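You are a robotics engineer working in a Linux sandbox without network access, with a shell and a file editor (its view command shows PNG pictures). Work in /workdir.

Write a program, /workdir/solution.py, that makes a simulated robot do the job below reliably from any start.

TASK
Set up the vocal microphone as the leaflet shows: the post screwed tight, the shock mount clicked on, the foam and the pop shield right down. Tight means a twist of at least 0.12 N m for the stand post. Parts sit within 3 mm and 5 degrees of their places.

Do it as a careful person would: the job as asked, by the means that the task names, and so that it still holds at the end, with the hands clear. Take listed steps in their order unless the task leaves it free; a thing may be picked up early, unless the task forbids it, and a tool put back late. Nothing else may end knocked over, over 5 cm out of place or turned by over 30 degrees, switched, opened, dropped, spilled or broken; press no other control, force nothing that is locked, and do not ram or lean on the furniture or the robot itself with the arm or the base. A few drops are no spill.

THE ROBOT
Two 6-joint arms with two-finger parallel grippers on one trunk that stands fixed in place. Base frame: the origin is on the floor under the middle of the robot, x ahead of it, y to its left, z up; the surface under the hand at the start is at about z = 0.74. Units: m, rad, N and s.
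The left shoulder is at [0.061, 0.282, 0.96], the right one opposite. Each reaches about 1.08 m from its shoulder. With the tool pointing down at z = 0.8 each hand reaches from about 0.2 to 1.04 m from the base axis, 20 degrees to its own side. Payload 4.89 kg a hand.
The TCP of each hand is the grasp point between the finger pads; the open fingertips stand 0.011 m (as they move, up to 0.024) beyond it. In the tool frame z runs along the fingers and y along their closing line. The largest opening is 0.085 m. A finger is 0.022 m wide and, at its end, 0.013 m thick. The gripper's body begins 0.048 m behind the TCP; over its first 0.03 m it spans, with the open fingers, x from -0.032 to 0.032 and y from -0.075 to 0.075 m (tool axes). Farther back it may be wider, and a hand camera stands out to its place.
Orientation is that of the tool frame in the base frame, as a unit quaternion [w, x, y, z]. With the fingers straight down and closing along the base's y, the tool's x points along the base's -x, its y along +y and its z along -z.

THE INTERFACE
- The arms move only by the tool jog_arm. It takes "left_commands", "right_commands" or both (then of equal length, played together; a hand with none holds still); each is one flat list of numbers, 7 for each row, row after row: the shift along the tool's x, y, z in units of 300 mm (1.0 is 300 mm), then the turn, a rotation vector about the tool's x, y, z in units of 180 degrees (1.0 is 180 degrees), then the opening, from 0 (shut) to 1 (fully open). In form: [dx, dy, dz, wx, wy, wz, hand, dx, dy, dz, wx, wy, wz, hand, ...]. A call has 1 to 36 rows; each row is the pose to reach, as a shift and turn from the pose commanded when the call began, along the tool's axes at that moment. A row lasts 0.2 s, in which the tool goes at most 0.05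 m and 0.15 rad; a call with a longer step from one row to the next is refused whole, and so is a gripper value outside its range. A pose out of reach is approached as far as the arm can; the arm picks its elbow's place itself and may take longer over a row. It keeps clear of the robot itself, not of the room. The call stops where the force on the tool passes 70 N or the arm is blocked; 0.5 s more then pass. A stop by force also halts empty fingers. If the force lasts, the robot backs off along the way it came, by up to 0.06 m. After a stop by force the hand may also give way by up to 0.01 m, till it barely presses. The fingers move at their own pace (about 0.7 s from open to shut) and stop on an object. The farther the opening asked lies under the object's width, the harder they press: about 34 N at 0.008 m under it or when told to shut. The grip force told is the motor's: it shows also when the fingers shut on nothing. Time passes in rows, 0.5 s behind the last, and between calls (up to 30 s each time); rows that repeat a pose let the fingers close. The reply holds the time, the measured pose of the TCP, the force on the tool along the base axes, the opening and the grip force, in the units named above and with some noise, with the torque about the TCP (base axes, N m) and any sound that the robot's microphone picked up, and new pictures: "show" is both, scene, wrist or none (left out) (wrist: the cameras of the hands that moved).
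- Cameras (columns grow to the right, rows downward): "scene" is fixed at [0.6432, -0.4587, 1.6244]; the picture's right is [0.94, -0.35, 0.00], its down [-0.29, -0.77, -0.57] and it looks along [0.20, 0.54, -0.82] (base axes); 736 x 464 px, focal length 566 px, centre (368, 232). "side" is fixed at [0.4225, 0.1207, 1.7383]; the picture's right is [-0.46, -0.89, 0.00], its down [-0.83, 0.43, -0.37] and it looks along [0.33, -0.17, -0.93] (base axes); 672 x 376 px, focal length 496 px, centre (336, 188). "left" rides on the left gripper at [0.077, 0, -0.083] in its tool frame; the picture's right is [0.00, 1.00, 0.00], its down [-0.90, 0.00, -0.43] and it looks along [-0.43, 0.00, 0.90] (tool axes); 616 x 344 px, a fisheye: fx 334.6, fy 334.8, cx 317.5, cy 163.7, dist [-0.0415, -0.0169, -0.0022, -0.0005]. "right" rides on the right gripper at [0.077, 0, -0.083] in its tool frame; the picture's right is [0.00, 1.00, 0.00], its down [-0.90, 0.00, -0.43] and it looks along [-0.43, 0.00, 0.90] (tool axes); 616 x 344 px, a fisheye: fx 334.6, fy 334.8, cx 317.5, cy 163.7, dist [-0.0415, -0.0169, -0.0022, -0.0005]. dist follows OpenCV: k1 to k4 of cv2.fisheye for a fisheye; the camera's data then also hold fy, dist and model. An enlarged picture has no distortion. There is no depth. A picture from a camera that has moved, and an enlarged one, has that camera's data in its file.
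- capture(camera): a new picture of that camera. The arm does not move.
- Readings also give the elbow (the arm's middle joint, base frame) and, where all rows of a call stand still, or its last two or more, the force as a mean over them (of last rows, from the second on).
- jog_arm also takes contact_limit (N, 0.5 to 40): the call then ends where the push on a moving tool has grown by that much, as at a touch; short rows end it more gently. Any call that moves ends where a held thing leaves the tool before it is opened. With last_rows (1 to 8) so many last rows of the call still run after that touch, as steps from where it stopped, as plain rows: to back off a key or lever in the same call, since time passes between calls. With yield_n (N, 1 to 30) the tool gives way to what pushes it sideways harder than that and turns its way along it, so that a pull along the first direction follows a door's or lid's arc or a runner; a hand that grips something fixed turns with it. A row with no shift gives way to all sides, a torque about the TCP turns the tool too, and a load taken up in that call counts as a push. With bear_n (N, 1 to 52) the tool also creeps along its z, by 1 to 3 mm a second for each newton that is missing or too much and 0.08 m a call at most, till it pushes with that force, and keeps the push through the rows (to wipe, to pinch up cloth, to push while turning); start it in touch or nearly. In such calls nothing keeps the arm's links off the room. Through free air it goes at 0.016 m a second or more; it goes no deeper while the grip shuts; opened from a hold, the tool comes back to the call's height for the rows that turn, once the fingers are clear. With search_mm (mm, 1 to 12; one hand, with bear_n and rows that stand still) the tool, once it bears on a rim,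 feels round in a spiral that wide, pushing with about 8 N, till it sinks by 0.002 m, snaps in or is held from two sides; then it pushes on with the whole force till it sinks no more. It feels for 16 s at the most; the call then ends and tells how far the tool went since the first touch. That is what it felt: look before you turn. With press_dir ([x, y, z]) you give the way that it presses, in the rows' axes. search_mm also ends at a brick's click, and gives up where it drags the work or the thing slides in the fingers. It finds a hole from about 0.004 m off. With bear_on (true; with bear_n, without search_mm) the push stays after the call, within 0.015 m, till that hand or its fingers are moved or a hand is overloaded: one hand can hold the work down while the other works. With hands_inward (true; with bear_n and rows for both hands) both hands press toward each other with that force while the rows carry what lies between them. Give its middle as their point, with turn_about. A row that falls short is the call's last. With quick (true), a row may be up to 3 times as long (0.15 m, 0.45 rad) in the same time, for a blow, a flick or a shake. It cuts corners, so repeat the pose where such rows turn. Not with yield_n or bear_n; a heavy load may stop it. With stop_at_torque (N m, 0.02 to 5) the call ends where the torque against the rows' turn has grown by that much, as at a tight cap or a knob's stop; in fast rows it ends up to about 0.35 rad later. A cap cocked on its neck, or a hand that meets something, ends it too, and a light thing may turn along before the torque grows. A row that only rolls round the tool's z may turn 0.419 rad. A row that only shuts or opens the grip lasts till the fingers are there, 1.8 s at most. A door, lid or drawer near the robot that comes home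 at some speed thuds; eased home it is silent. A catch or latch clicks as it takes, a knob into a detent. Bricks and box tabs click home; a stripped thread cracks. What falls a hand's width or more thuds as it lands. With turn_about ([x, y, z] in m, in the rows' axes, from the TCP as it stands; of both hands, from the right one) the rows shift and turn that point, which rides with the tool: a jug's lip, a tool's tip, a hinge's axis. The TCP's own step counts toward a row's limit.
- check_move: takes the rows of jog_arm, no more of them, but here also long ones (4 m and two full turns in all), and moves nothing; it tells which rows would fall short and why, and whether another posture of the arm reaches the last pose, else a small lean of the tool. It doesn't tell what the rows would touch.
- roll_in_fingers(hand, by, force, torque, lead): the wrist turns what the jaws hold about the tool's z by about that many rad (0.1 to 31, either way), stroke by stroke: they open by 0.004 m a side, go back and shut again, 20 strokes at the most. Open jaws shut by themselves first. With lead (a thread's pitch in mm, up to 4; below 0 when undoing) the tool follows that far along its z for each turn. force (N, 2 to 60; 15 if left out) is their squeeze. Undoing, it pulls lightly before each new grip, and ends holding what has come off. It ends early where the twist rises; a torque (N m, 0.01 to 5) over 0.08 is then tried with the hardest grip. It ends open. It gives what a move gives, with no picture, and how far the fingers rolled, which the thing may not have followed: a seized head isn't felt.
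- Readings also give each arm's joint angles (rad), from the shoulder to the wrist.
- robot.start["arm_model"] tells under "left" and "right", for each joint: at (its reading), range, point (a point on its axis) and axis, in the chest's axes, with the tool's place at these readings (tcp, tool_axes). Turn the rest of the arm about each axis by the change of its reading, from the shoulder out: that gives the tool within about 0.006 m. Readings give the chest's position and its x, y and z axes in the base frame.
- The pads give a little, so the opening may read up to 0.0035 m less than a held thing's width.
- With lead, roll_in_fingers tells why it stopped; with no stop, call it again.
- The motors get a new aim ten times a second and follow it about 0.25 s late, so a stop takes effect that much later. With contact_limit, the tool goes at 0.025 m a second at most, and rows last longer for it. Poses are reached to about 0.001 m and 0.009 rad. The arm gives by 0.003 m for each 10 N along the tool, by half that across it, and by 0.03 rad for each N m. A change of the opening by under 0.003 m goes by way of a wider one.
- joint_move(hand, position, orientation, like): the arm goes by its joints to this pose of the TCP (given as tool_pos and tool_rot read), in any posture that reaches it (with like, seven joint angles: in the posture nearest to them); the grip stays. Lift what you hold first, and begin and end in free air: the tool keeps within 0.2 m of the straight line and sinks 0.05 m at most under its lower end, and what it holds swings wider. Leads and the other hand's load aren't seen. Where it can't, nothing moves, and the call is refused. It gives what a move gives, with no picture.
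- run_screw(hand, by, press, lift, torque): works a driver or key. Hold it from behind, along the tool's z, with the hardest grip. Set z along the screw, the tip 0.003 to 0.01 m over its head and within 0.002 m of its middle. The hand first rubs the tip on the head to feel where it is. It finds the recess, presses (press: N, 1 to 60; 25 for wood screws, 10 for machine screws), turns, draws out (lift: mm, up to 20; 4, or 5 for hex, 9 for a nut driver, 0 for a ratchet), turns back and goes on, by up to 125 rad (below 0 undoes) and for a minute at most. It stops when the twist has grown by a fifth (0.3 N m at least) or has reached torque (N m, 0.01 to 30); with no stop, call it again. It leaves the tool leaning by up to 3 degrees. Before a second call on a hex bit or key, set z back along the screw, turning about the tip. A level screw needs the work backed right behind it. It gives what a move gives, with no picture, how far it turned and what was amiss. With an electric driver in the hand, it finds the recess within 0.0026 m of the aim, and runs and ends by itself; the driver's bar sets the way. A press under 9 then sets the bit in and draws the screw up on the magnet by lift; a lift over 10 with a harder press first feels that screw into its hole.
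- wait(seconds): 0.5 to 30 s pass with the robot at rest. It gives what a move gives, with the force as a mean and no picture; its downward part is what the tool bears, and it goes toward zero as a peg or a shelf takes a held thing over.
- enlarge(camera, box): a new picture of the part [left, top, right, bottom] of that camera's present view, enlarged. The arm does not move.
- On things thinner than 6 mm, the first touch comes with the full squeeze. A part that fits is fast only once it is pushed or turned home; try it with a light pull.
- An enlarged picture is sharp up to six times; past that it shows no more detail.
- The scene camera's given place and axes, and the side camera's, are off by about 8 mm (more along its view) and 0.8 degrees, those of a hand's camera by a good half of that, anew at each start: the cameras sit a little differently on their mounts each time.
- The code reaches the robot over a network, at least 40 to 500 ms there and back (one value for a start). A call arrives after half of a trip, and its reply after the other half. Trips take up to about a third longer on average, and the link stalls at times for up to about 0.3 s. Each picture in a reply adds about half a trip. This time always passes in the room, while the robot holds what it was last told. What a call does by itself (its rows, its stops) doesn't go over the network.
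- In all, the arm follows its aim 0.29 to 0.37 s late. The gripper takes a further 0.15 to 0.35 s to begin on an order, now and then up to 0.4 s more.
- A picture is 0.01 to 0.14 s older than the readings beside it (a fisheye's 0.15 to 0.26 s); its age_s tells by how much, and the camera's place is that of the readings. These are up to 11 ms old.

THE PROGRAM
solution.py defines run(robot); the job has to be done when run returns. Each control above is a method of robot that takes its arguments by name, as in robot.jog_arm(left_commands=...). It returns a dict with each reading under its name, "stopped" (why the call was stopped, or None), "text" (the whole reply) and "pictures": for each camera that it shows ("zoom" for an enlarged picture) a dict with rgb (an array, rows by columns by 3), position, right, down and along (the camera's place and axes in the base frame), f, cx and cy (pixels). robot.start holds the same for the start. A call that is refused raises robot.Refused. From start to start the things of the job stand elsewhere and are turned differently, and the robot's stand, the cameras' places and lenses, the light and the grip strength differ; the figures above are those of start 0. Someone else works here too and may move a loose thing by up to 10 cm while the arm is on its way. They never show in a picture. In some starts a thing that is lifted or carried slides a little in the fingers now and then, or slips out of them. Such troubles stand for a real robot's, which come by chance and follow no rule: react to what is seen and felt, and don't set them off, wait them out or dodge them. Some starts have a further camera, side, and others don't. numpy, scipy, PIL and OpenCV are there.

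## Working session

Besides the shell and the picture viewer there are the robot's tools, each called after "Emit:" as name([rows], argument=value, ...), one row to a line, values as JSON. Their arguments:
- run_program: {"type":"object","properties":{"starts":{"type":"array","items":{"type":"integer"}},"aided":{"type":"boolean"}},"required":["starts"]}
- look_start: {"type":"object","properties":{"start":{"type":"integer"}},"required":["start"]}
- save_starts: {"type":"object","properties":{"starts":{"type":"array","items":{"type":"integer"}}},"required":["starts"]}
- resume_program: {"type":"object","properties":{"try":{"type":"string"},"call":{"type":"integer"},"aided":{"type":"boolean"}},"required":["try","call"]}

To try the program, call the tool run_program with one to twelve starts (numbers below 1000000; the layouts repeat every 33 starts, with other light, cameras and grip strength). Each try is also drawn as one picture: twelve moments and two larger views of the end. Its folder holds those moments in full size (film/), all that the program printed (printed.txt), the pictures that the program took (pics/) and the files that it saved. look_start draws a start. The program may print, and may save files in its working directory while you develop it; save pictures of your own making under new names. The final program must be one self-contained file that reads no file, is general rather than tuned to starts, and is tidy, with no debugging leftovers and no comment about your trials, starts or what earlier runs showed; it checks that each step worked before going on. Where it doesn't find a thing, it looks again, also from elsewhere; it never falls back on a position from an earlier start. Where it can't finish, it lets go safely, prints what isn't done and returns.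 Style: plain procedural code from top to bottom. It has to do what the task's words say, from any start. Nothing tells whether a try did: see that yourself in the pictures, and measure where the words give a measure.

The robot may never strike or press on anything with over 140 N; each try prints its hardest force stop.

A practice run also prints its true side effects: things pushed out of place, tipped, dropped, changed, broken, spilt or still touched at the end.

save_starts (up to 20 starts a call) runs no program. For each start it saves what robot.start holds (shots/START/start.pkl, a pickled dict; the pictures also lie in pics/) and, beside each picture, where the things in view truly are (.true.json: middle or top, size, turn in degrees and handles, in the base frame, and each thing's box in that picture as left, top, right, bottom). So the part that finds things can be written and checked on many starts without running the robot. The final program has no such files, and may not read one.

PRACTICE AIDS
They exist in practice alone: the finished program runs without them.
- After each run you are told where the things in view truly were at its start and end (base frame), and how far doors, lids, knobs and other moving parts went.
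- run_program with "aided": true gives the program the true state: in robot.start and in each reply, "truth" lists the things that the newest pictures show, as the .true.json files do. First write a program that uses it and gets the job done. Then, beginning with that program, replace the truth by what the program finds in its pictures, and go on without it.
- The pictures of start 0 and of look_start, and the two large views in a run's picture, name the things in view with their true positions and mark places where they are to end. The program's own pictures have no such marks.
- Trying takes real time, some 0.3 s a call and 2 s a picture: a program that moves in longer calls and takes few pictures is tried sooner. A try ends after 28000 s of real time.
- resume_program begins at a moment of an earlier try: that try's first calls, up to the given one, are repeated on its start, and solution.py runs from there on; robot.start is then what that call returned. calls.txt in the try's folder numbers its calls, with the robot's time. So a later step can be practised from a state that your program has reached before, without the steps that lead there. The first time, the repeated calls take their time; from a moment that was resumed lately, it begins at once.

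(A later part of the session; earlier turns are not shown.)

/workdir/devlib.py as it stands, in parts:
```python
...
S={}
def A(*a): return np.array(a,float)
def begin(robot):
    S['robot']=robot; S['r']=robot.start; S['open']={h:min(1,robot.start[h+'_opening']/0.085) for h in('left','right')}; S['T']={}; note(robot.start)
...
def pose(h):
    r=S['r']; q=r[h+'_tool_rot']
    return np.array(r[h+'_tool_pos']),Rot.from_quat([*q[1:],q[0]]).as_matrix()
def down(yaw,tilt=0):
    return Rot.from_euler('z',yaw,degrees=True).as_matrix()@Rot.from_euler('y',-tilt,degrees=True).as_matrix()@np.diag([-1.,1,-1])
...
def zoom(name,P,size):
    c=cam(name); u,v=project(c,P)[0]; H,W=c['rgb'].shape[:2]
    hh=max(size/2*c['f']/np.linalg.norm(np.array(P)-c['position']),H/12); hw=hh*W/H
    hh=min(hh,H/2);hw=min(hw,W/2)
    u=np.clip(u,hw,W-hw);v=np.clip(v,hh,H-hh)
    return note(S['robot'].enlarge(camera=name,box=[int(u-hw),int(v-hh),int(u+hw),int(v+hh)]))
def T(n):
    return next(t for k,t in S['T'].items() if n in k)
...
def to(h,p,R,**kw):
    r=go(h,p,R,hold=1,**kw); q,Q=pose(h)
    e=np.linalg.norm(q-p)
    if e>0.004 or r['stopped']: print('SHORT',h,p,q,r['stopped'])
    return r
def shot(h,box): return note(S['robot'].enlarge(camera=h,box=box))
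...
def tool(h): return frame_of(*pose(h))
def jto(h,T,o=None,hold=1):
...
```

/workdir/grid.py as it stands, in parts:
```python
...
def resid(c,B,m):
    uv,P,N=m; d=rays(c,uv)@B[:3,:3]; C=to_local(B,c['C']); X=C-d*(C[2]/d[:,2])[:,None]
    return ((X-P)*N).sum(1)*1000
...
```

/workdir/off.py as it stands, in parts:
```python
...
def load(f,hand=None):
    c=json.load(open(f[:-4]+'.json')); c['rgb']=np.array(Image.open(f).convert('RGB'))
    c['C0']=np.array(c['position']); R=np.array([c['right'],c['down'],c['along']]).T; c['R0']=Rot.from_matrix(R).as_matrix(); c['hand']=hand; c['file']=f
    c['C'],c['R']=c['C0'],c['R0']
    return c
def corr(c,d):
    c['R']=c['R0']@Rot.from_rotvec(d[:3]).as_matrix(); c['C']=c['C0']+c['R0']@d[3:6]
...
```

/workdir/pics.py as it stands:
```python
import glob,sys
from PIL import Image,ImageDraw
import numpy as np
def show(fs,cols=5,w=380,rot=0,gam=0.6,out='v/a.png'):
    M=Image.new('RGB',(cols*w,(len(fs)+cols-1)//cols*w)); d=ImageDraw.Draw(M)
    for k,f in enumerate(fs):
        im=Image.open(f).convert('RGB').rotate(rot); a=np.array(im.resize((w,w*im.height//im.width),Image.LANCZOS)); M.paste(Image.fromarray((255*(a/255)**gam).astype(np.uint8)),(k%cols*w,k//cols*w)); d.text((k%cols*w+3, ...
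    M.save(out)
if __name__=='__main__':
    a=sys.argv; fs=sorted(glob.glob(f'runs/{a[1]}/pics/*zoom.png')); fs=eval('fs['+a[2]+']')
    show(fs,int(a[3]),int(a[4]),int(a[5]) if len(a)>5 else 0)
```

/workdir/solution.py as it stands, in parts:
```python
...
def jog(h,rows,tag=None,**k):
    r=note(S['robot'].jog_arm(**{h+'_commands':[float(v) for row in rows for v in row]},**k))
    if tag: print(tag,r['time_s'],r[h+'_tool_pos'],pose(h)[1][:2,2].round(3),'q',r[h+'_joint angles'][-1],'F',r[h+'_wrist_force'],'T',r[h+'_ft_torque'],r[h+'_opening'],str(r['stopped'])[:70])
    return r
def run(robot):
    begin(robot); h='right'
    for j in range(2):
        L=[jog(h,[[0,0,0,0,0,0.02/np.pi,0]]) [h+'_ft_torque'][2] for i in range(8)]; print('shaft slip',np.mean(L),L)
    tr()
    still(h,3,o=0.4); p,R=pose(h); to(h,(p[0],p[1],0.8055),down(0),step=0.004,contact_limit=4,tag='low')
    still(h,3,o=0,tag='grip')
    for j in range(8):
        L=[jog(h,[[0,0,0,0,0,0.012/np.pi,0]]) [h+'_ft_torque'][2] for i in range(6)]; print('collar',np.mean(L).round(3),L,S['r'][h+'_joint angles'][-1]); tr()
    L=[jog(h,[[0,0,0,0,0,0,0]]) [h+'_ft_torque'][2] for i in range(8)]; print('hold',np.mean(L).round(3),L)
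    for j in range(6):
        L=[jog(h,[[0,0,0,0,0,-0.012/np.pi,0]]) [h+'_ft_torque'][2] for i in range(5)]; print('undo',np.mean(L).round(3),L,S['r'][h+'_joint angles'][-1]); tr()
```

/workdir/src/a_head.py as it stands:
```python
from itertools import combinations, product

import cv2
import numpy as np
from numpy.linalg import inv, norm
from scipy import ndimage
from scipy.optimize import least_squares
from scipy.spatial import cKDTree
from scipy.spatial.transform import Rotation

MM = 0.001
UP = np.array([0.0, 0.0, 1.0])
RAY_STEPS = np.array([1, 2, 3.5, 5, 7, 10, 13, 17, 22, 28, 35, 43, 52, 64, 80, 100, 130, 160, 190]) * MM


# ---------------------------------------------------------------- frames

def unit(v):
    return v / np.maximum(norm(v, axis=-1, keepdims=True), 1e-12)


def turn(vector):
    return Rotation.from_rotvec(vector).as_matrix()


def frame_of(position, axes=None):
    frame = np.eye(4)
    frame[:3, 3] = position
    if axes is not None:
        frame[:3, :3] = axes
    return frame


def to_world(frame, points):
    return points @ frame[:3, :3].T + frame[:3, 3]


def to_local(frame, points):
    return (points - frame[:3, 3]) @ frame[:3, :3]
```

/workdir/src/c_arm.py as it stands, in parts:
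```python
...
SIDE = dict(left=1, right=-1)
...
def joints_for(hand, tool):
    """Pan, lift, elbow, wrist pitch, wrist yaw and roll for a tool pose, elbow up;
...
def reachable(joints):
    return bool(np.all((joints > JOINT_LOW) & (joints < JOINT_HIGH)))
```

```bash
cd /workdir; tail -1 runs/017_start1/calls.txt; python - <<'E'
s=open('solution.py').read()
s=s[:s.index('def run')]+'''def run(robot):
    begin(robot); h='right'
    for sg,n in((-1,8),(1,13)):
      for j in range(n):
        L=[jog(h,[[0,0,0,0,0,sg*0.02/np.pi,0]]) [h+'_ft_torque'][2] for i in range(5)]; zoom('right',(0.64,0.147,0.8),0.1); print(sg,np.mean(L).round(3),np.round(np.degrees(S['r'][h+'_joint angles'][-1])),T('post')['yaw'],T('stand base')['yaw'])
'''
open('solution.py','w').write(s)
E
```

```text
175 248.0 s enlarge
```

Emit:
resume_program(try="017_start1", call=174, aided=true)

```text
start 1: the program ran to its end; ended at 350 s after 127 calls; force stops 0; side effects: vm post is still touched; picture: runs/018_start1/film.png
truly, at the start (base frame, m): round stand base middle [0.64, 0.147, 0.769], turned -65.0 degrees; vocal microphone middle [0.848, -0.013, 0.814], turned -92.0 degrees; foam windscreen middle [0.801, 0.1, 0.786], turned 135.0 degrees; pop shield middle [0.8, 0.201, 0.864], turned -90.0 degrees; stand post middle [0.679, -0.145, 0.778], turned -165.0 degrees; shock mount middle [0.745, -0.056, 0.778], turned -152.0 degrees; synthesiser tuning knob middle [0.725, -0.287, 0.803], turned to -0.0 degrees (shut -135.0, open 135.0); microphone work board middle [0.74, 0.055, 0.757], turned -90.0 degrees; synthesiser speed knob middle [0.725, -0.359, 0.803], turned to -0.0 degrees (shut -135.0, open 135.0); desk synthesiser middle [0.673, -0.395, 0.769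], turned -90.0 degrees; synthesiser brightness knob middle [0.725, -0.431, 0.803], turned to -0.0 degrees (shut -135.0, open 135.0)
truly, at the end (base frame, m): round stand base middle [0.641, 0.146, 0.769], turned -66.0 degrees; vocal microphone middle [0.848, -0.013, 0.814], turned -92.0 degrees; foam windscreen middle [0.801, 0.1, 0.786], turned 135.0 degrees; pop shield middle [0.8, 0.203, 0.864], turned -90.0 degrees; stand post middle [0.641, 0.146, 0.811], turned -166.0 degrees; shock mount middle [0.745, -0.056, 0.778], turned -152.0 degrees; microphone work board middle [0.74, 0.055, 0.757], turned -90.0 degrees; blue patch plug middle [0.826, -0.203, 0.746], turned -90.0 degrees; microphone leaflet middle [1.06, 0.127, 0.873], turned -90.0 degrees; blue patch plug middle [0.826, -0.237, 0.746], turned -90.0 degrees; synthesiser tuning knob middle [0.725, -0.287, 0.803], turned to -0.0 degrees (shut -135.0, open 135.0)
truly, parts that move: synthesiser tuning knob turns from -135 (shut) to 135 (open) degrees: -0 at the start, -0 to -0 on the way, -0 at the end; synthesiser speed knob turns from -135 (shut) to 135 (open) degrees: -0 at the start, -0 to -0 on the way, -0 at the end; synthesiser brightness knob turns from -135 (shut) to 135 (open) degrees: -0 at the start, -0 to -0 on the way, -0 at the end
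-1 -0.18 41.0 -153.0 -65.0
-1 -0.134 36.0 -147.0 -65.0
-1 -0.086 30.0 -141.0 -65.0
-1 -0.04 24.0 -136.0 -65.0
-1 -0.036 19.0 -129.0 -65.0
-1 -0.014 13.0 -123.0 -65.0
-1 -0.018 7.0 -117.0 -65.0
-1 -0.026 1.0 -111.0 -65.0
1 0.004 6.0 -116.0 -65.0
1 0.01 12.0 -122.0 -65.0
1 0.016 18.0 -128.0 -65.0
1 0.004 24.0 -133.0 -65.0
1 0.02 30.0 -139.0 -65.0
1 0.042 35.0 -145.0 -65.0
1 0.082 41.0 -150.0 -65.0
1 0.142 47.0 -155.0 -66.0
1 0.204 52.0 -160.0 -66.0
1 0.21 58.0 -165.0 -66.0
1 0.246 64.0 -166.0 -66.0
1 0.198 70.0 -166.0 -66.0
1 0.146 75.0 -166.0 -66.0
```

```bash
cd /workdir; cat > t.py <<'E'
from grid import *
for st in(1,17):
  V=pickle.load(open(f'grid{st}.pkl','rb'))
  B=frame_of((0.74,0.055,0.752))
  for h in('right','left'):
    W=[c for c in V if c['hand']==h]; o=[]
    for c in W:
        f0,cx,cy=c['f'],c['cx'],c['cy']
        def f(x):
            corr(c,x[:6]); c['f']=f0*(1+x[6]); c['cx']=cx+x[7]*f0; c['cy']=cy+x[8]*f0
            return np.r_[resid(c,B,c['m']),x[6:]*3]
        r=least_squares(f,np.r_[c['solo'],0,0,0],x_scale=.01); o.append(r.x[6:]*1000); c['f'],c['cx'],c['cy']=f0,cx,cy
    print(st,h,np.median(o,0).round(1),np.std(o,0).round(1),W[0]['f'])
E
python t.py
cat > t2.py <<'E'
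exec(open('src/a_head.py').read()); exec(open('src/c_arm.py').read())
np.set_printoptions(precision=2,suppress=True,linewidth=160)
CAM=np.array([0.077,0,-0.083])
def viewing_pose(eye,target,heading):
    along=unit(np.array(target)-eye); h=np.array([np.cos(heading),np.sin(heading),0])
    y=unit(np.cross(UP*-1,h)*-1); y=unit(y-along*(y@along))
    side=np.cross(y,along); a=0.33
    z=np.cos(a)*along+np.sin(a)*side; R=np.c_[np.cross(y,z),y,z]
    return frame_of(eye-R@CAM,R)
SV=[((0.52,0.00,1.15),(0.78,0.00),-35),((0.52,0.26,1.15),(0.76,0.08),-20),((0.70,0.34,1.15),(0.74,0.06),-110),((0.78,0.14,1.18),(0.72,0.08),-175+15),((0.72,0.04,1.17),(0.86,0.16),60),((0.60,0.14,1.14),(0.72,0.16),110)]
for h in('left','right'):
  s=SIDE[h]
  for C,P,hd in SV:
    T=viewing_pose(np.array(C)*[1,s,1]+[0,0.03,0],np.array([*P,0.75])*[1,s,1]+[0,0.03,0],np.radians(hd*s)); q=joints_for(h,T); print(h,T[:3,3],T[:3,2],q,reachable(q))
E
python t2.py
```

```text
1 right [-0.1  0.3  0.2] [0.1 0.2 0.4] 564.2
1 left [-0.1  0.4  0.2] [0.2 0.4 0.4] 564.2
17 right [-0.1  0.2  0.3] [0.1 0.2 0.1] 564.2
17 left [-0.   0.4  0.2] [0.1 0.2 0.2] 564.2
left [0.61 0.01 1.08] [ 0.28  0.16 -0.95] [-0.55  0.39  1.33  1.87  1.28 -0.05] True
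left [0.6  0.24 1.09] [ 0.21 -0.25 -0.95] [0.03 0.02 1.76 1.99 1.83 0.43] True
left [0.7  0.27 1.09] [ 0.17 -0.28 -0.94] [0.09 0.24 1.52 1.9  1.87 1.87] True
left [0.72 0.14 1.09] [ 0.17 -0.02 -0.99] [-0.22  0.43  1.23  1.84  1.55  2.55] True
left [0.77 0.13 1.09] [ 0.14 -0.01 -0.99] [-0.21  0.58  0.98  1.7   1.55 -1.21] True
left [0.61 0.22 1.04] [ 0.39 -0.26 -0.88] [-0.01  0.05  1.98  2.44  1.83 -1.95] True
right [0.61 0.05 1.08] [ 0.28 -0.16 -0.95] [0.63 0.49 1.17 1.8  1.87 0.12] True
right [ 0.6  -0.18  1.09] [ 0.21  0.25 -0.95] [ 0.09  0.07  1.72  2.03  1.34 -0.31] True
right [ 0.7  -0.21  1.09] [ 0.17  0.28 -0.94] [ 0.01  0.26  1.49  1.93  1.29 -1.77] True
right [ 0.72 -0.08  1.09] [ 0.17  0.02 -0.99] [ 0.3   0.5   1.13  1.8   1.6  -2.47] True
right [ 0.77 -0.07  1.09] [ 0.14  0.01 -0.99] [0.29 0.66 0.86 1.65 1.6  1.29] True
right [ 0.61 -0.16  1.04] [ 0.39  0.26 -0.88] [0.14 0.1  1.93 2.47 1.37 2.06] True
```

```bash
cd /workdir; python - <<'E'
import pickle,numpy as np
np.set_printoptions(precision=3,suppress=True,linewidth=160)
L=[pickle.load(open(f'shots/{s}/start.pkl','rb')) for s in range(40)]
print(L[0].keys())
for k in('left_tool_pos','right_tool_pos','left_tool_rot','right_tool_rot','chest position','left_opening'):
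    a=np.array([l[k] for l in L]); print(k,a.min(0),a.max(0))
print(L[0]['arm_model']['right']); 
for s in(5,9): print(L[s]['arm_model']['right']['joints'][0] if 'joints' in L[s]['arm_model']['right'] else '')
E
cat > t2.py <<'E'
exec(open('src/a_head.py').read()); exec(open('src/c_arm.py').read())
np.set_printoptions(precision=2,suppress=True,linewidth=160)
CAM=np.array([0.077,0,-0.083])
def viewing_pose(eye,target,heading):
    along=unit(np.array(target)-eye); h=np.array([np.cos(heading),np.sin(heading),0])
    y=unit(np.cross(UP,h)); y=unit(y-along*(y@along))
    side=np.cross(y,along); a=0.28
    z=np.cos(a)*along+np.sin(a)*side; R=np.c_[np.cross(y,z),y,z]
    return frame_of(eye-R@CAM,R)
SV=[((0.72,0.00,1.17),(0.86,0.16),60),((0.62,0.16,1.17),(0.70,0.16),10),((0.50,-0.04,1.13),(0.78,0.02),-20),((0.50,0.28,1.13),(0.76,0.08),-35),((0.74,0.36,1.13),(0.76,0.06),-90),((0.76,0.12,1.18),(0.80,0.08),-160)]
if __name__=='__main__':
 for h in('left','right'):
  s=SIDE[h]; H=np.eye(9)/np.array([10,10,10,5,5,10,3,3,10])**2
  for C,P,hd in SV:
    T=viewing_pose(np.array(C)*[1,s,1]+[0,0.03,0],np.array([*P,0.75])*[1,s,1]+[0,0.03,0],np.radians(hd*s)); q=joints_for(h,T); print(h,T[:3,3],T[:3,2],q,reachable(q))
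    J=np.c_[np.zeros((3,3)),T[:3,:3],np.eye(3)]/0.3; H+=J.T@J; H[:3,:3]+=np.eye(3)/0.6**2
  print(np.sqrt(np.diag(inv(H))))
E
python t2.py
```

```text
dict_keys(['stopped', 'text', 'time_s', 'left_tool_pos', 'left_tool_rot', 'left_wrist_force', 'left_ft_torque', 'left_opening', 'left_grip_force', 'left_joint angles', 'left_elbow', 'right_tool_pos', 'right_tool_rot', 'right_wrist_force', 'right_ft_torque', 'right_opening', 'right_grip_force', 'right_joint angles', 'right_elbow', 'chest position', 'chest axes', 'pictures', 'arm_model'])
left_tool_pos [0.499 0.129 0.997] [0.715 0.537 1.101]
right_tool_pos [ 0.519 -0.366  0.993] [ 0.714 -0.047  1.101]
left_tool_rot [0. 0. 1. 0.] [0.    0.001 1.    0.   ]
right_tool_rot [ 0.     0.     1.    -0.002] [0.001 0.001 1.    0.001]
chest position [-0.   -0.    0.96] [0.   0.   0.96]
left_opening 0.0849 0.0856
{'at': [0.21921, 0.08465, 0.0, 1.76313, 1.84813, 1.57045, 0.21974], 'range': [[-2.96706, 2.96706], [-1.65806, 1.95477], [0.0, 0.0], [0.03491, 2.86234], [-1.15192, 4.76475], [-2.96706, 2.96706], [-3.05433, 3.05433]], 'point': [[0.06, -0.42, 0.0], [0.03, -0.2853, 0.0], [0.03, -0.2853, 0.0], [0.0935, -0.4054, 0.4235], [0.4616, -0.3234, 0.3163], [0.434, -0.1994, 0.3163], [0.5316, -0.1777, 0.2163]], 'axis': [[0.0, 0.0, 1.0], [-0.2174, 0.9761, 0.0], [0.0, 0.0, 0.0], [-0.2174, 0.9761, 0.0], [0.2174, -0.9761, 0.0], [-0.9761, -0.2174, -0.0003], [0.0003, 0.0003, -1.0]], 'slides': [False, False, False, False, False, False, False], 'tcp': [0.5316, -0.1776, 0.0743], 'tool_axes': [[-1.0, 0.0005, -0.0003], [0.0005, 1.0, 0.0003], [0.0003, 0.0003, -1.0]]}


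left [0.77 0.1  1.1 ] [ 0.16  0.11 -0.98] [-0.29  0.64  0.86  1.63  1.42 -1.3 ] True
left [0.69 0.2  1.08] [-0.09 -0.05 -1.  ] [-0.12  0.43  1.18  1.53  1.63 -0.28] True
left [ 0.6  -0.01  1.08] [ 0.35  0.2  -0.92] [-0.61  0.4   1.35  1.94  1.2  -0.36] True
left [0.58 0.25 1.09] [ 0.33 -0.26 -0.91] [ 0.06 -0.08  1.93  2.18  1.86  0.63] True
left [0.74 0.29 1.08] [ 0.04 -0.38 -0.92] [0.14 0.42 1.26 1.66 1.96 1.69] True
left [0.72 0.12 1.08] [ 0.35  0.01 -0.94] [-0.27  0.38  1.4   2.13  1.47  2.53] True
[0.24 0.24 0.24 0.14 0.14 0.48 0.15 0.14 0.47]
right [ 0.77 -0.04  1.1 ] [ 0.16 -0.11 -0.98] [0.37 0.74 0.69 1.54 1.73 1.37] True
right [ 0.69 -0.14  1.08] [-0.09  0.05 -1.  ] [0.2  0.49 1.1  1.51 1.51 0.37] True
right [0.6  0.07 1.08] [ 0.35 -0.2  -0.92] [0.68 0.51 1.19 1.85 1.95 0.44] True
right [ 0.58 -0.19  1.09] [ 0.33  0.26 -0.91] [ 0.08 -0.03  1.89  2.23  1.33 -0.5 ] True
right [ 0.74 -0.23  1.08] [ 0.04  0.38 -0.92] [-0.05  0.44  1.24  1.7   1.18 -1.59] True
right [ 0.72 -0.06  1.08] [ 0.35 -0.01 -0.94] [ 0.36  0.45  1.3   2.09  1.7  -2.44] True
[0.24 0.24 0.24 0.14 0.14 0.48 0.15 0.14 0.47]
```

```bash
cd /workdir; cat > solution.py <<'E'
import sys; sys.path.insert(0,'/workdir')
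from devlib import *
from t2 import SV,viewing_pose
def park(h):
    jto(h,frame_of(A(0.42,0.5*SIDE[h],1.15),down(0)))
def run(robot):
    begin(robot)
    for h in SIDE:
        p,R=pose(h); to(h,(p[0],p[1],1.1),R)
    park('left')
    for h in('right','left'):
        s=SIDE[h]
        for C,P,hd in SV:
            X=viewing_pose(np.array(C)*[1,s,1]+[0,0.03,0],np.array([*P,0.75])*[1,s,1]+[0,0.03,0],np.radians(hd*s))
            r=jto(h,X); shot(h,[118,10,498,210]); shot(h,[198,40,418,180]); open('log.txt','a').write(str((h,tool(h).round(5).tolist()))+'\n')
        park(h)
E
```

```text
(no output)
```

Emit:
run_program(starts=[33,35,40], aided=true)

```text
start 33: the program crashed; ended at 0 s after 0 calls; force stops 0; side effects: none; picture: runs/019_start33/film.png
truly, at the start (base frame, m): round stand base middle [0.661, 0.019, 0.769], turned 12.0 degrees; vocal microphone middle [0.89, -0.209, 0.762], turned 3.0 degrees; foam windscreen middle [0.868, 0.301, 0.768], turned 171.0 degrees; pop shield middle [0.8, 0.201, 0.864], turned -90.0 degrees; stand post middle [0.604, -0.14, 0.778], turned -29.0 degrees; shock mount middle [0.778, -0.17, 0.766], turned -79.0 degrees; synthesiser tuning knob middle [0.725, -0.287, 0.803], turned to -0.0 degrees (shut -135.0, open 135.0); microphone work board middle [0.74, 0.055, 0.757], turned -90.0 degrees; synthesiser speed knob middle [0.725, -0.359, 0.803], turned to -0.0 degrees (shut -135.0, open 135.0); desk synthesiser middle [0.673, -0.395, 0.769], turned -90.0 degrees; synthesiser brightness knob middle [0.725, -0.431, 0.803], turned to -0.0 degrees (shut -135.0, open 135.0)
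truly, at the end (base frame, m): round stand base middle [0.661, 0.019, 0.769], turned 12.0 degrees; vocal microphone middle [0.89, -0.209, 0.762], turned 3.0 degrees; foam windscreen middle [0.868, 0.301, 0.768], turned 171.0 degrees; pop shield middle [0.8, 0.201, 0.864], turned -90.0 degrees; stand post middle [0.604, -0.14, 0.778], turned -29.0 degrees; shock mount middle [0.778, -0.17, 0.766], turned -79.0 degrees; synthesiser tuning knob middle [0.725, -0.287, 0.803], turned to -0.0 degrees (shut -135.0, open 135.0); microphone work board middle [0.74, 0.055, 0.757], turned -90.0 degrees; synthesiser speed knob middle [0.725, -0.359, 0.803], turned to -0.0 degrees (shut -135.0, open 135.0); desk synthesiser middle [0.673, -0.395, 0.769], turned -90.0 degrees; synthesiser brightness knob middle [0.725, -0.431, 0.803], turned to -0.0 degrees (shut -135.0, open 135.0)
truly, parts that move: synthesiser tuning knob turns from -135 (shut) to 135 (open) degrees: -0 at the start, -0 to -0 on the way, -0 at the end; synthesiser speed knob turns from -135 (shut) to 135 (open) degrees: -0 at the start, -0 to -0 on the way, -0 at the end; synthesiser brightness knob turns from -135 (shut) to 135 (open) degrees: -0 at the start, -0 to -0 on the way, -0 at the end
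Traceback (most recent call last):
  File "solution.py", line 3, in <module>
    from t2 import SV,viewing_pose
  File "/workdir/t2.py", line 1, in <module>
    exec(open('src/a_head.py').read()); exec(open('src/c_arm.py').read())
         ~~~~^^^^^^^^^^^^^^^^^
FileNotFoundError: [Errno 2] No such file or directory: 'src/a_head.py'

start 35: the program crashed; ended at 0 s after 0 calls; force stops 0; side effects: none; picture: runs/019_start35/film.png
truly, at the start (base frame, m): round stand base middle [0.598, 0.162, 0.769], turned -14.0 degrees; vocal microphone middle [0.877, 0.062, 0.814], turned 122.0 degrees; foam windscreen middle [0.842, -0.101, 0.78], turned -63.0 degrees; pop shield middle [0.787, 0.26, 0.864], turned -90.0 degrees; stand post middle [0.619, 0.046, 0.79], turned -19.0 degrees; shock mount middle [0.729, -0.094, 0.766], turned -76.0 degrees; synthesiser tuning knob middle [0.725, -0.237, 0.803], turned to -0.0 degrees (shut -135.0, open 135.0); synthesiser speed knob middle [0.725, -0.309, 0.803], turned to -0.0 degrees (shut -135.0, open 135.0); desk synthesiser middle [0.673, -0.345, 0.769], turned -90.0 degrees; synthesiser brightness knob middle [0.725, -0.381, 0.803], turned to -0.0 degrees (shut -135.0, open 135.0); blue patch plug middle [0.826, -0.187, 0.746], turned -90.0 degrees; blue patch plug middle [0.826, -0.153, 0.746], turned -90.0 degrees; purple patch plug middle [0.826, -0.223, 0.746], turned -90.0 degrees; purple patch plug middle [0.826, -0.257, 0.746], turned -90.0 degrees; yellow patch plug middle [0.826, -0.293, 0.746], turned -90.0 degrees; synthesiser loudness knob middle [0.725, -0.453, 0.803], turned to -0.0 degrees (shut -135.0, open 135.0)
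truly, at the end (base frame, m): round stand base middle [0.598, 0.162, 0.769], turned -14.0 degrees; vocal microphone middle [0.877, 0.062, 0.814], turned 122.0 degrees; foam windscreen middle [0.842, -0.101, 0.78], turned -63.0 degrees; pop shield middle [0.787, 0.26, 0.864], turned -90.0 degrees; stand post middle [0.619, 0.046, 0.79], turned -19.0 degrees; shock mount middle [0.729, -0.094, 0.766], turned -76.0 degrees; synthesiser tuning knob middle [0.725, -0.237, 0.803], turned to -0.0 degrees (shut -135.0, open 135.0); synthesiser speed knob middle [0.725, -0.309, 0.803], turned to -0.0 degrees (shut -135.0, open 135.0); desk synthesiser middle [0.673, -0.345, 0.769], turned -90.0 degrees; synthesiser brightness knob middle [0.725, -0.381, 0.803], turned to -0.0 degrees (shut -135.0, open 135.0); blue patch plug middle [0.826, -0.187, 0.746], turned -90.0 degrees; blue patch plug middle [0.826, -0.153, 0.746], turned -90.0 degrees; purple patch plug middle [0.826, -0.223, 0.746], turned -90.0 degrees; purple patch plug middle [0.826, -0.257, 0.746], turned -90.0 degrees; yellow patch plug middle [0.826, -0.293, 0.746], turned -90.0 degrees; synthesiser loudness knob middle [0.725, -0.453, 0.803], turned to -0.0 degrees (shut -135.0, open 135.0)
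truly, parts that move: synthesiser tuning knob turns from -135 (shut) to 135 (open) degrees: -0 at the start, -0 to -0 on the way, -0 at the end; synthesiser speed knob turns from -135 (shut) to 135 (open) degrees: -0 at the start, -0 to -0 on the way, -0 at the end; synthesiser brightness knob turns from -135 (shut) to 135 (open) degrees: -0 at the start, -0 to -0 on the way, -0 at the end; synthesiser loudness knob turns from -135 (shut) to 135 (open) degrees: -0 at the start, -0 to -0 on the way, -0 at the end
Traceback (most recent call last):
  File "solution.py", line 3, in <module>
    from t2 import SV,viewing_pose
  File "/workdir/t2.py", line 1, in <module>
    exec(open('src/a_head.py').read()); exec(open('src/c_arm.py').read())
         ~~~~^^^^^^^^^^^^^^^^^
FileNotFoundError: [Errno 2] No such file or directory: 'src/a_head.py'

start 40: the program crashed; ended at 0 s after 0 calls; force stops 0; side effects: none; picture: runs/019_start40/film.png
truly, at the start (base frame, m): round stand base middle [0.632, 0.26, 0.769], turned 171.0 degrees; vocal microphone middle [0.909, 0.065, 0.814], turned 94.0 degrees; foam windscreen middle [0.645, 0.116, 0.786], turned -79.0 degrees; pop shield middle [0.792, 0.302, 0.864], turned -88.0 degrees; stand post middle [0.594, 0.037, 0.79], turned -149.0 degrees; shock mount middle [0.743, -0.043, 0.766], turned -174.0 degrees; synthesiser tuning knob middle [0.725, -0.187, 0.803], turned to -0.0 degrees (shut -135.0, open 135.0); synthesiser speed knob middle [0.725, -0.259, 0.803], turned to -0.0 degrees (shut -135.0, open 135.0); microphone work board middle [0.736, 0.154, 0.757], turned -88.0 degrees; desk synthesiser middle [0.673, -0.295, 0.769], turned -90.0 degrees; blue patch plug middle [0.826,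 -0.103, 0.746], turned -90.0 degrees; blue patch plug middle [0.826, -0.137, 0.746], turned -90.0 degrees; synthesiser brightness knob middle [0.725, -0.331, 0.803], turned to -0.0 degrees (shut -135.0, open 135.0); purple patch plug middle [0.826, -0.173, 0.746], turned -90.0 degrees; purple patch plug middle [0.826, -0.207, 0.746], turned -90.0 degrees; yellow patch plug middle [0.826, -0.243, 0.746], turned -90.0 degrees
truly, at the end (base frame, m): round stand base middle [0.632, 0.26, 0.769], turned 171.0 degrees; vocal microphone middle [0.909, 0.065, 0.814], turned 94.0 degrees; foam windscreen middle [0.645, 0.116, 0.786], turned -79.0 degrees; pop shield middle [0.792, 0.302, 0.864], turned -88.0 degrees; stand post middle [0.594, 0.037, 0.79], turned -149.0 degrees; shock mount middle [0.743, -0.043, 0.766], turned -174.0 degrees; synthesiser tuning knob middle [0.725, -0.187, 0.803], turned to -0.0 degrees (shut -135.0, open 135.0); synthesiser speed knob middle [0.725, -0.259, 0.803], turned to -0.0 degrees (shut -135.0, open 135.0); microphone work board middle [0.736, 0.154, 0.757], turned -88.0 degrees; desk synthesiser middle [0.673, -0.295, 0.769], turned -90.0 degrees; blue patch plug middle [0.826, -0.103, 0.746], turned -90.0 degrees; blue patch plug middle [0.826, -0.137, 0.746], turned -90.0 degrees; synthesiser brightness knob middle [0.725, -0.331, 0.803], turned to -0.0 degrees (shut -135.0, open 135.0); purple patch plug middle [0.826, -0.173, 0.746], turned -90.0 degrees; purple patch plug middle [0.826, -0.207, 0.746], turned -90.0 degrees; yellow patch plug middle [0.826, -0.243, 0.746], turned -90.0 degrees
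truly, parts that move: synthesiser tuning knob turns from -135 (shut) to 135 (open) degrees: -0 at the start, -0 to -0 on the way, -0 at the end; synthesiser speed knob turns from -135 (shut) to 135 (open) degrees: -0 at the start, -0 to -0 on the way, -0 at the end; synthesiser brightness knob turns from -135 (shut) to 135 (open) degrees: -0 at the start, -0 to -0 on the way, -0 at the end
Traceback (most recent call last):
  File "solution.py", line 3, in <module>
    from t2 import SV,viewing_pose
  File "/workdir/t2.py", line 1, in <module>
    exec(open('src/a_head.py').read()); exec(open('src/c_arm.py').read())
         ~~~~^^^^^^^^^^^^^^^^^
FileNotFoundError: [Errno 2] No such file or directory: 'src/a_head.py'
```

```bash
cd /workdir; python - <<'E'
from pics import *
fs=sorted(glob.glob('runs/019_start33/pics/*zoom.png'))[::2]+sorted(glob.glob('runs/019_start35/pics/*zoom.png'))[::2]
show(fs,6,310,gam=1)
E
cat runs/019_start33/pics/$(ls runs/019_start33/pics | grep zoom.json | head -1); ls runs/019_start33/pics | head -20
```

```text
000_left.json
000_left.png
000_right.json
000_right.png
000_scene.json
000_scene.png
000_side.json
000_side.pngTraceback (most recent call last):
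    fh = fp.fileno()
         ^^^^^^^^^
AttributeError: '_idat' object has no attribute 'fileno'

During handling of the above exception, another exception occurred:

Traceback (most recent call last):
  File "<stdin>", line 3, in <module>
  File "/workdir/pics.py", line 8, in show
    M.save(out)
    ~~~~~~^^^^^
ValueError: cannot write empty image
cat: runs/019_start33/pics/: Is a directory
```

View /workdir/v/a.png

```bash
cd /workdir; sed -i "s#open('src/#open('/workdir/src/#g" t2.py; cd /tmp && python -c "
import runpy; print(runpy.run_path('/workdir/solution.py')['run'])"
```

```text
<function run at 0x7fadbc3f9bc0>
```

Emit:
run_program(starts=[33,35], aided=true)

```text
start 33: the program ran to its end; ended at 57 s after 43 calls; force stops 0; side effects: none; picture: runs/020_start33/film.png
truly, at the start (base frame, m): round stand base middle [0.661, 0.019, 0.769], turned 12.0 degrees; vocal microphone middle [0.89, -0.209, 0.762], turned 3.0 degrees; foam windscreen middle [0.868, 0.301, 0.768], turned 171.0 degrees; pop shield middle [0.8, 0.201, 0.864], turned -90.0 degrees; stand post middle [0.604, -0.14, 0.778], turned -29.0 degrees; shock mount middle [0.778, -0.17, 0.766], turned -79.0 degrees; synthesiser tuning knob middle [0.725, -0.287, 0.803], turned to -0.0 degrees (shut -135.0, open 135.0); microphone work board middle [0.74, 0.055, 0.757], turned -90.0 degrees; synthesiser speed knob middle [0.725, -0.359, 0.803], turned to -0.0 degrees (shut -135.0, open 135.0); desk synthesiser middle [0.673, -0.395, 0.769], turned -90.0 degrees; synthesiser brightness knob middle [0.725, -0.431, 0.803], turned to -0.0 degrees (shut -135.0, open 135.0)
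truly, at the end (base frame, m): round stand base middle [0.661, 0.019, 0.769], turned 12.0 degrees; vocal microphone middle [0.89, -0.209, 0.762], turned 3.0 degrees; foam windscreen middle [0.868, 0.301, 0.768], turned 171.0 degrees; pop shield middle [0.8, 0.201, 0.864], turned -90.0 degrees; stand post middle [0.604, -0.14, 0.778], turned -29.0 degrees; shock mount middle [0.778, -0.17, 0.766], turned -79.0 degrees
truly, parts that move: synthesiser tuning knob turns from -135 (shut) to 135 (open) degrees: -0 at the start, -0 to -0 on the way, -0 at the end; synthesiser speed knob turns from -135 (shut) to 135 (open) degrees: -0 at the start, -0 to -0 on the way, -0 at the end; synthesiser brightness knob turns from -135 (shut) to 135 (open) degrees: -0 at the start, -0 to -0 on the way, -0 at the end; synthesiser loudness knob turns from -135 (shut) to 135 (open) degrees: -0 at the start, -0 to -0 on the way, -0 at the end

start 35: the program ran to its end; ended at 60 s after 43 calls; force stops 0; side effects: none; picture: runs/020_start35/film.png
truly, at the start (base frame, m): round stand base middle [0.598, 0.162, 0.769], turned -14.0 degrees; vocal microphone middle [0.877, 0.062, 0.814], turned 122.0 degrees; foam windscreen middle [0.842, -0.101, 0.78], turned -63.0 degrees; pop shield middle [0.787, 0.26, 0.864], turned -90.0 degrees; stand post middle [0.619, 0.046, 0.79], turned -19.0 degrees; shock mount middle [0.729, -0.094, 0.766], turned -76.0 degrees; synthesiser tuning knob middle [0.725, -0.237, 0.803], turned to -0.0 degrees (shut -135.0, open 135.0); synthesiser speed knob middle [0.725, -0.309, 0.803], turned to -0.0 degrees (shut -135.0, open 135.0); desk synthesiser middle [0.673, -0.345, 0.769], turned -90.0 degrees; synthesiser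 brightness knob middle [0.725, -0.381, 0.803], turned to -0.0 degrees (shut -135.0, open 135.0); blue patch plug middle [0.826, -0.187, 0.746], turned -90.0 degrees; blue patch plug middle [0.826, -0.153, 0.746], turned -90.0 degrees; purple patch plug middle [0.826, -0.223, 0.746], turned -90.0 degrees; purple patch plug middle [0.826, -0.257, 0.746], turned -90.0 degrees; yellow patch plug middle [0.826, -0.293, 0.746], turned -90.0 degrees; synthesiser loudness knob middle [0.725, -0.453, 0.803], turned to -0.0 degrees (shut -135.0, open 135.0)
truly, at the end (base frame, m): round stand base middle [0.598, 0.162, 0.769], turned -14.0 degrees; vocal microphone middle [0.877, 0.062, 0.814], turned 122.0 degrees; foam windscreen middle [0.842, -0.101, 0.78], turned -63.0 degrees; pop shield middle [0.787, 0.26, 0.864], turned -90.0 degrees; stand post middle [0.619, 0.046, 0.79], turned -19.0 degrees; shock mount middle [0.729, -0.094, 0.766], turned -76.0 degrees
truly, parts that move: synthesiser tuning knob turns from -135 (shut) to 135 (open) degrees: -0 at the start, -0 to -0 on the way, -0 at the end; synthesiser speed knob turns from -135 (shut) to 135 (open) degrees: -0 at the start, -0 to -0 on the way, -0 at the end; synthesiser brightness knob turns from -135 (shut) to 135 (open) degrees: -0 at the start, -0 to -0 on the way, -0 at the end; synthesiser loudness knob turns from -135 (shut) to 135 (open) degrees: -0 at the start, -0 to -0 on the way, -0 at the end
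SHORT left [-0. -0. -0.] None
```

```bash
cd /workdir; python - <<'E'
from pics import *
fs=sorted(glob.glob('runs/020_start33/pics/*zoom.png'))[::2]+sorted(glob.glob('runs/020_start35/pics/*zoom.png'))[::2]
show(fs,6,310,gam=1)
E
cat runs/020_start33/pics/$(ls runs/020_start33/pics | grep zoom.json | head -1); ls runs/020_start33/pics | head -14 | tr '\n' ' '
```

```text
{"position": [0.7191, 0.0295, 1.1696], "right": [0.8402, 0.5361, 0.0803], "down": [0.3954, -0.7074, 0.5859], "along": [0.371, -0.4606, -0.8064], "f": 422.5, "cx": 329.1, "cy": 400.2, "age_s": 0.193}000_left.json 000_left.png 000_right.json 000_right.png 000_scene.json 000_scene.png 000_side.json 000_side.png 006_zoom.json 006_zoom.png 007_zoom.json 007_zoom.png 010_zoom.json 010_zoom.png 
```

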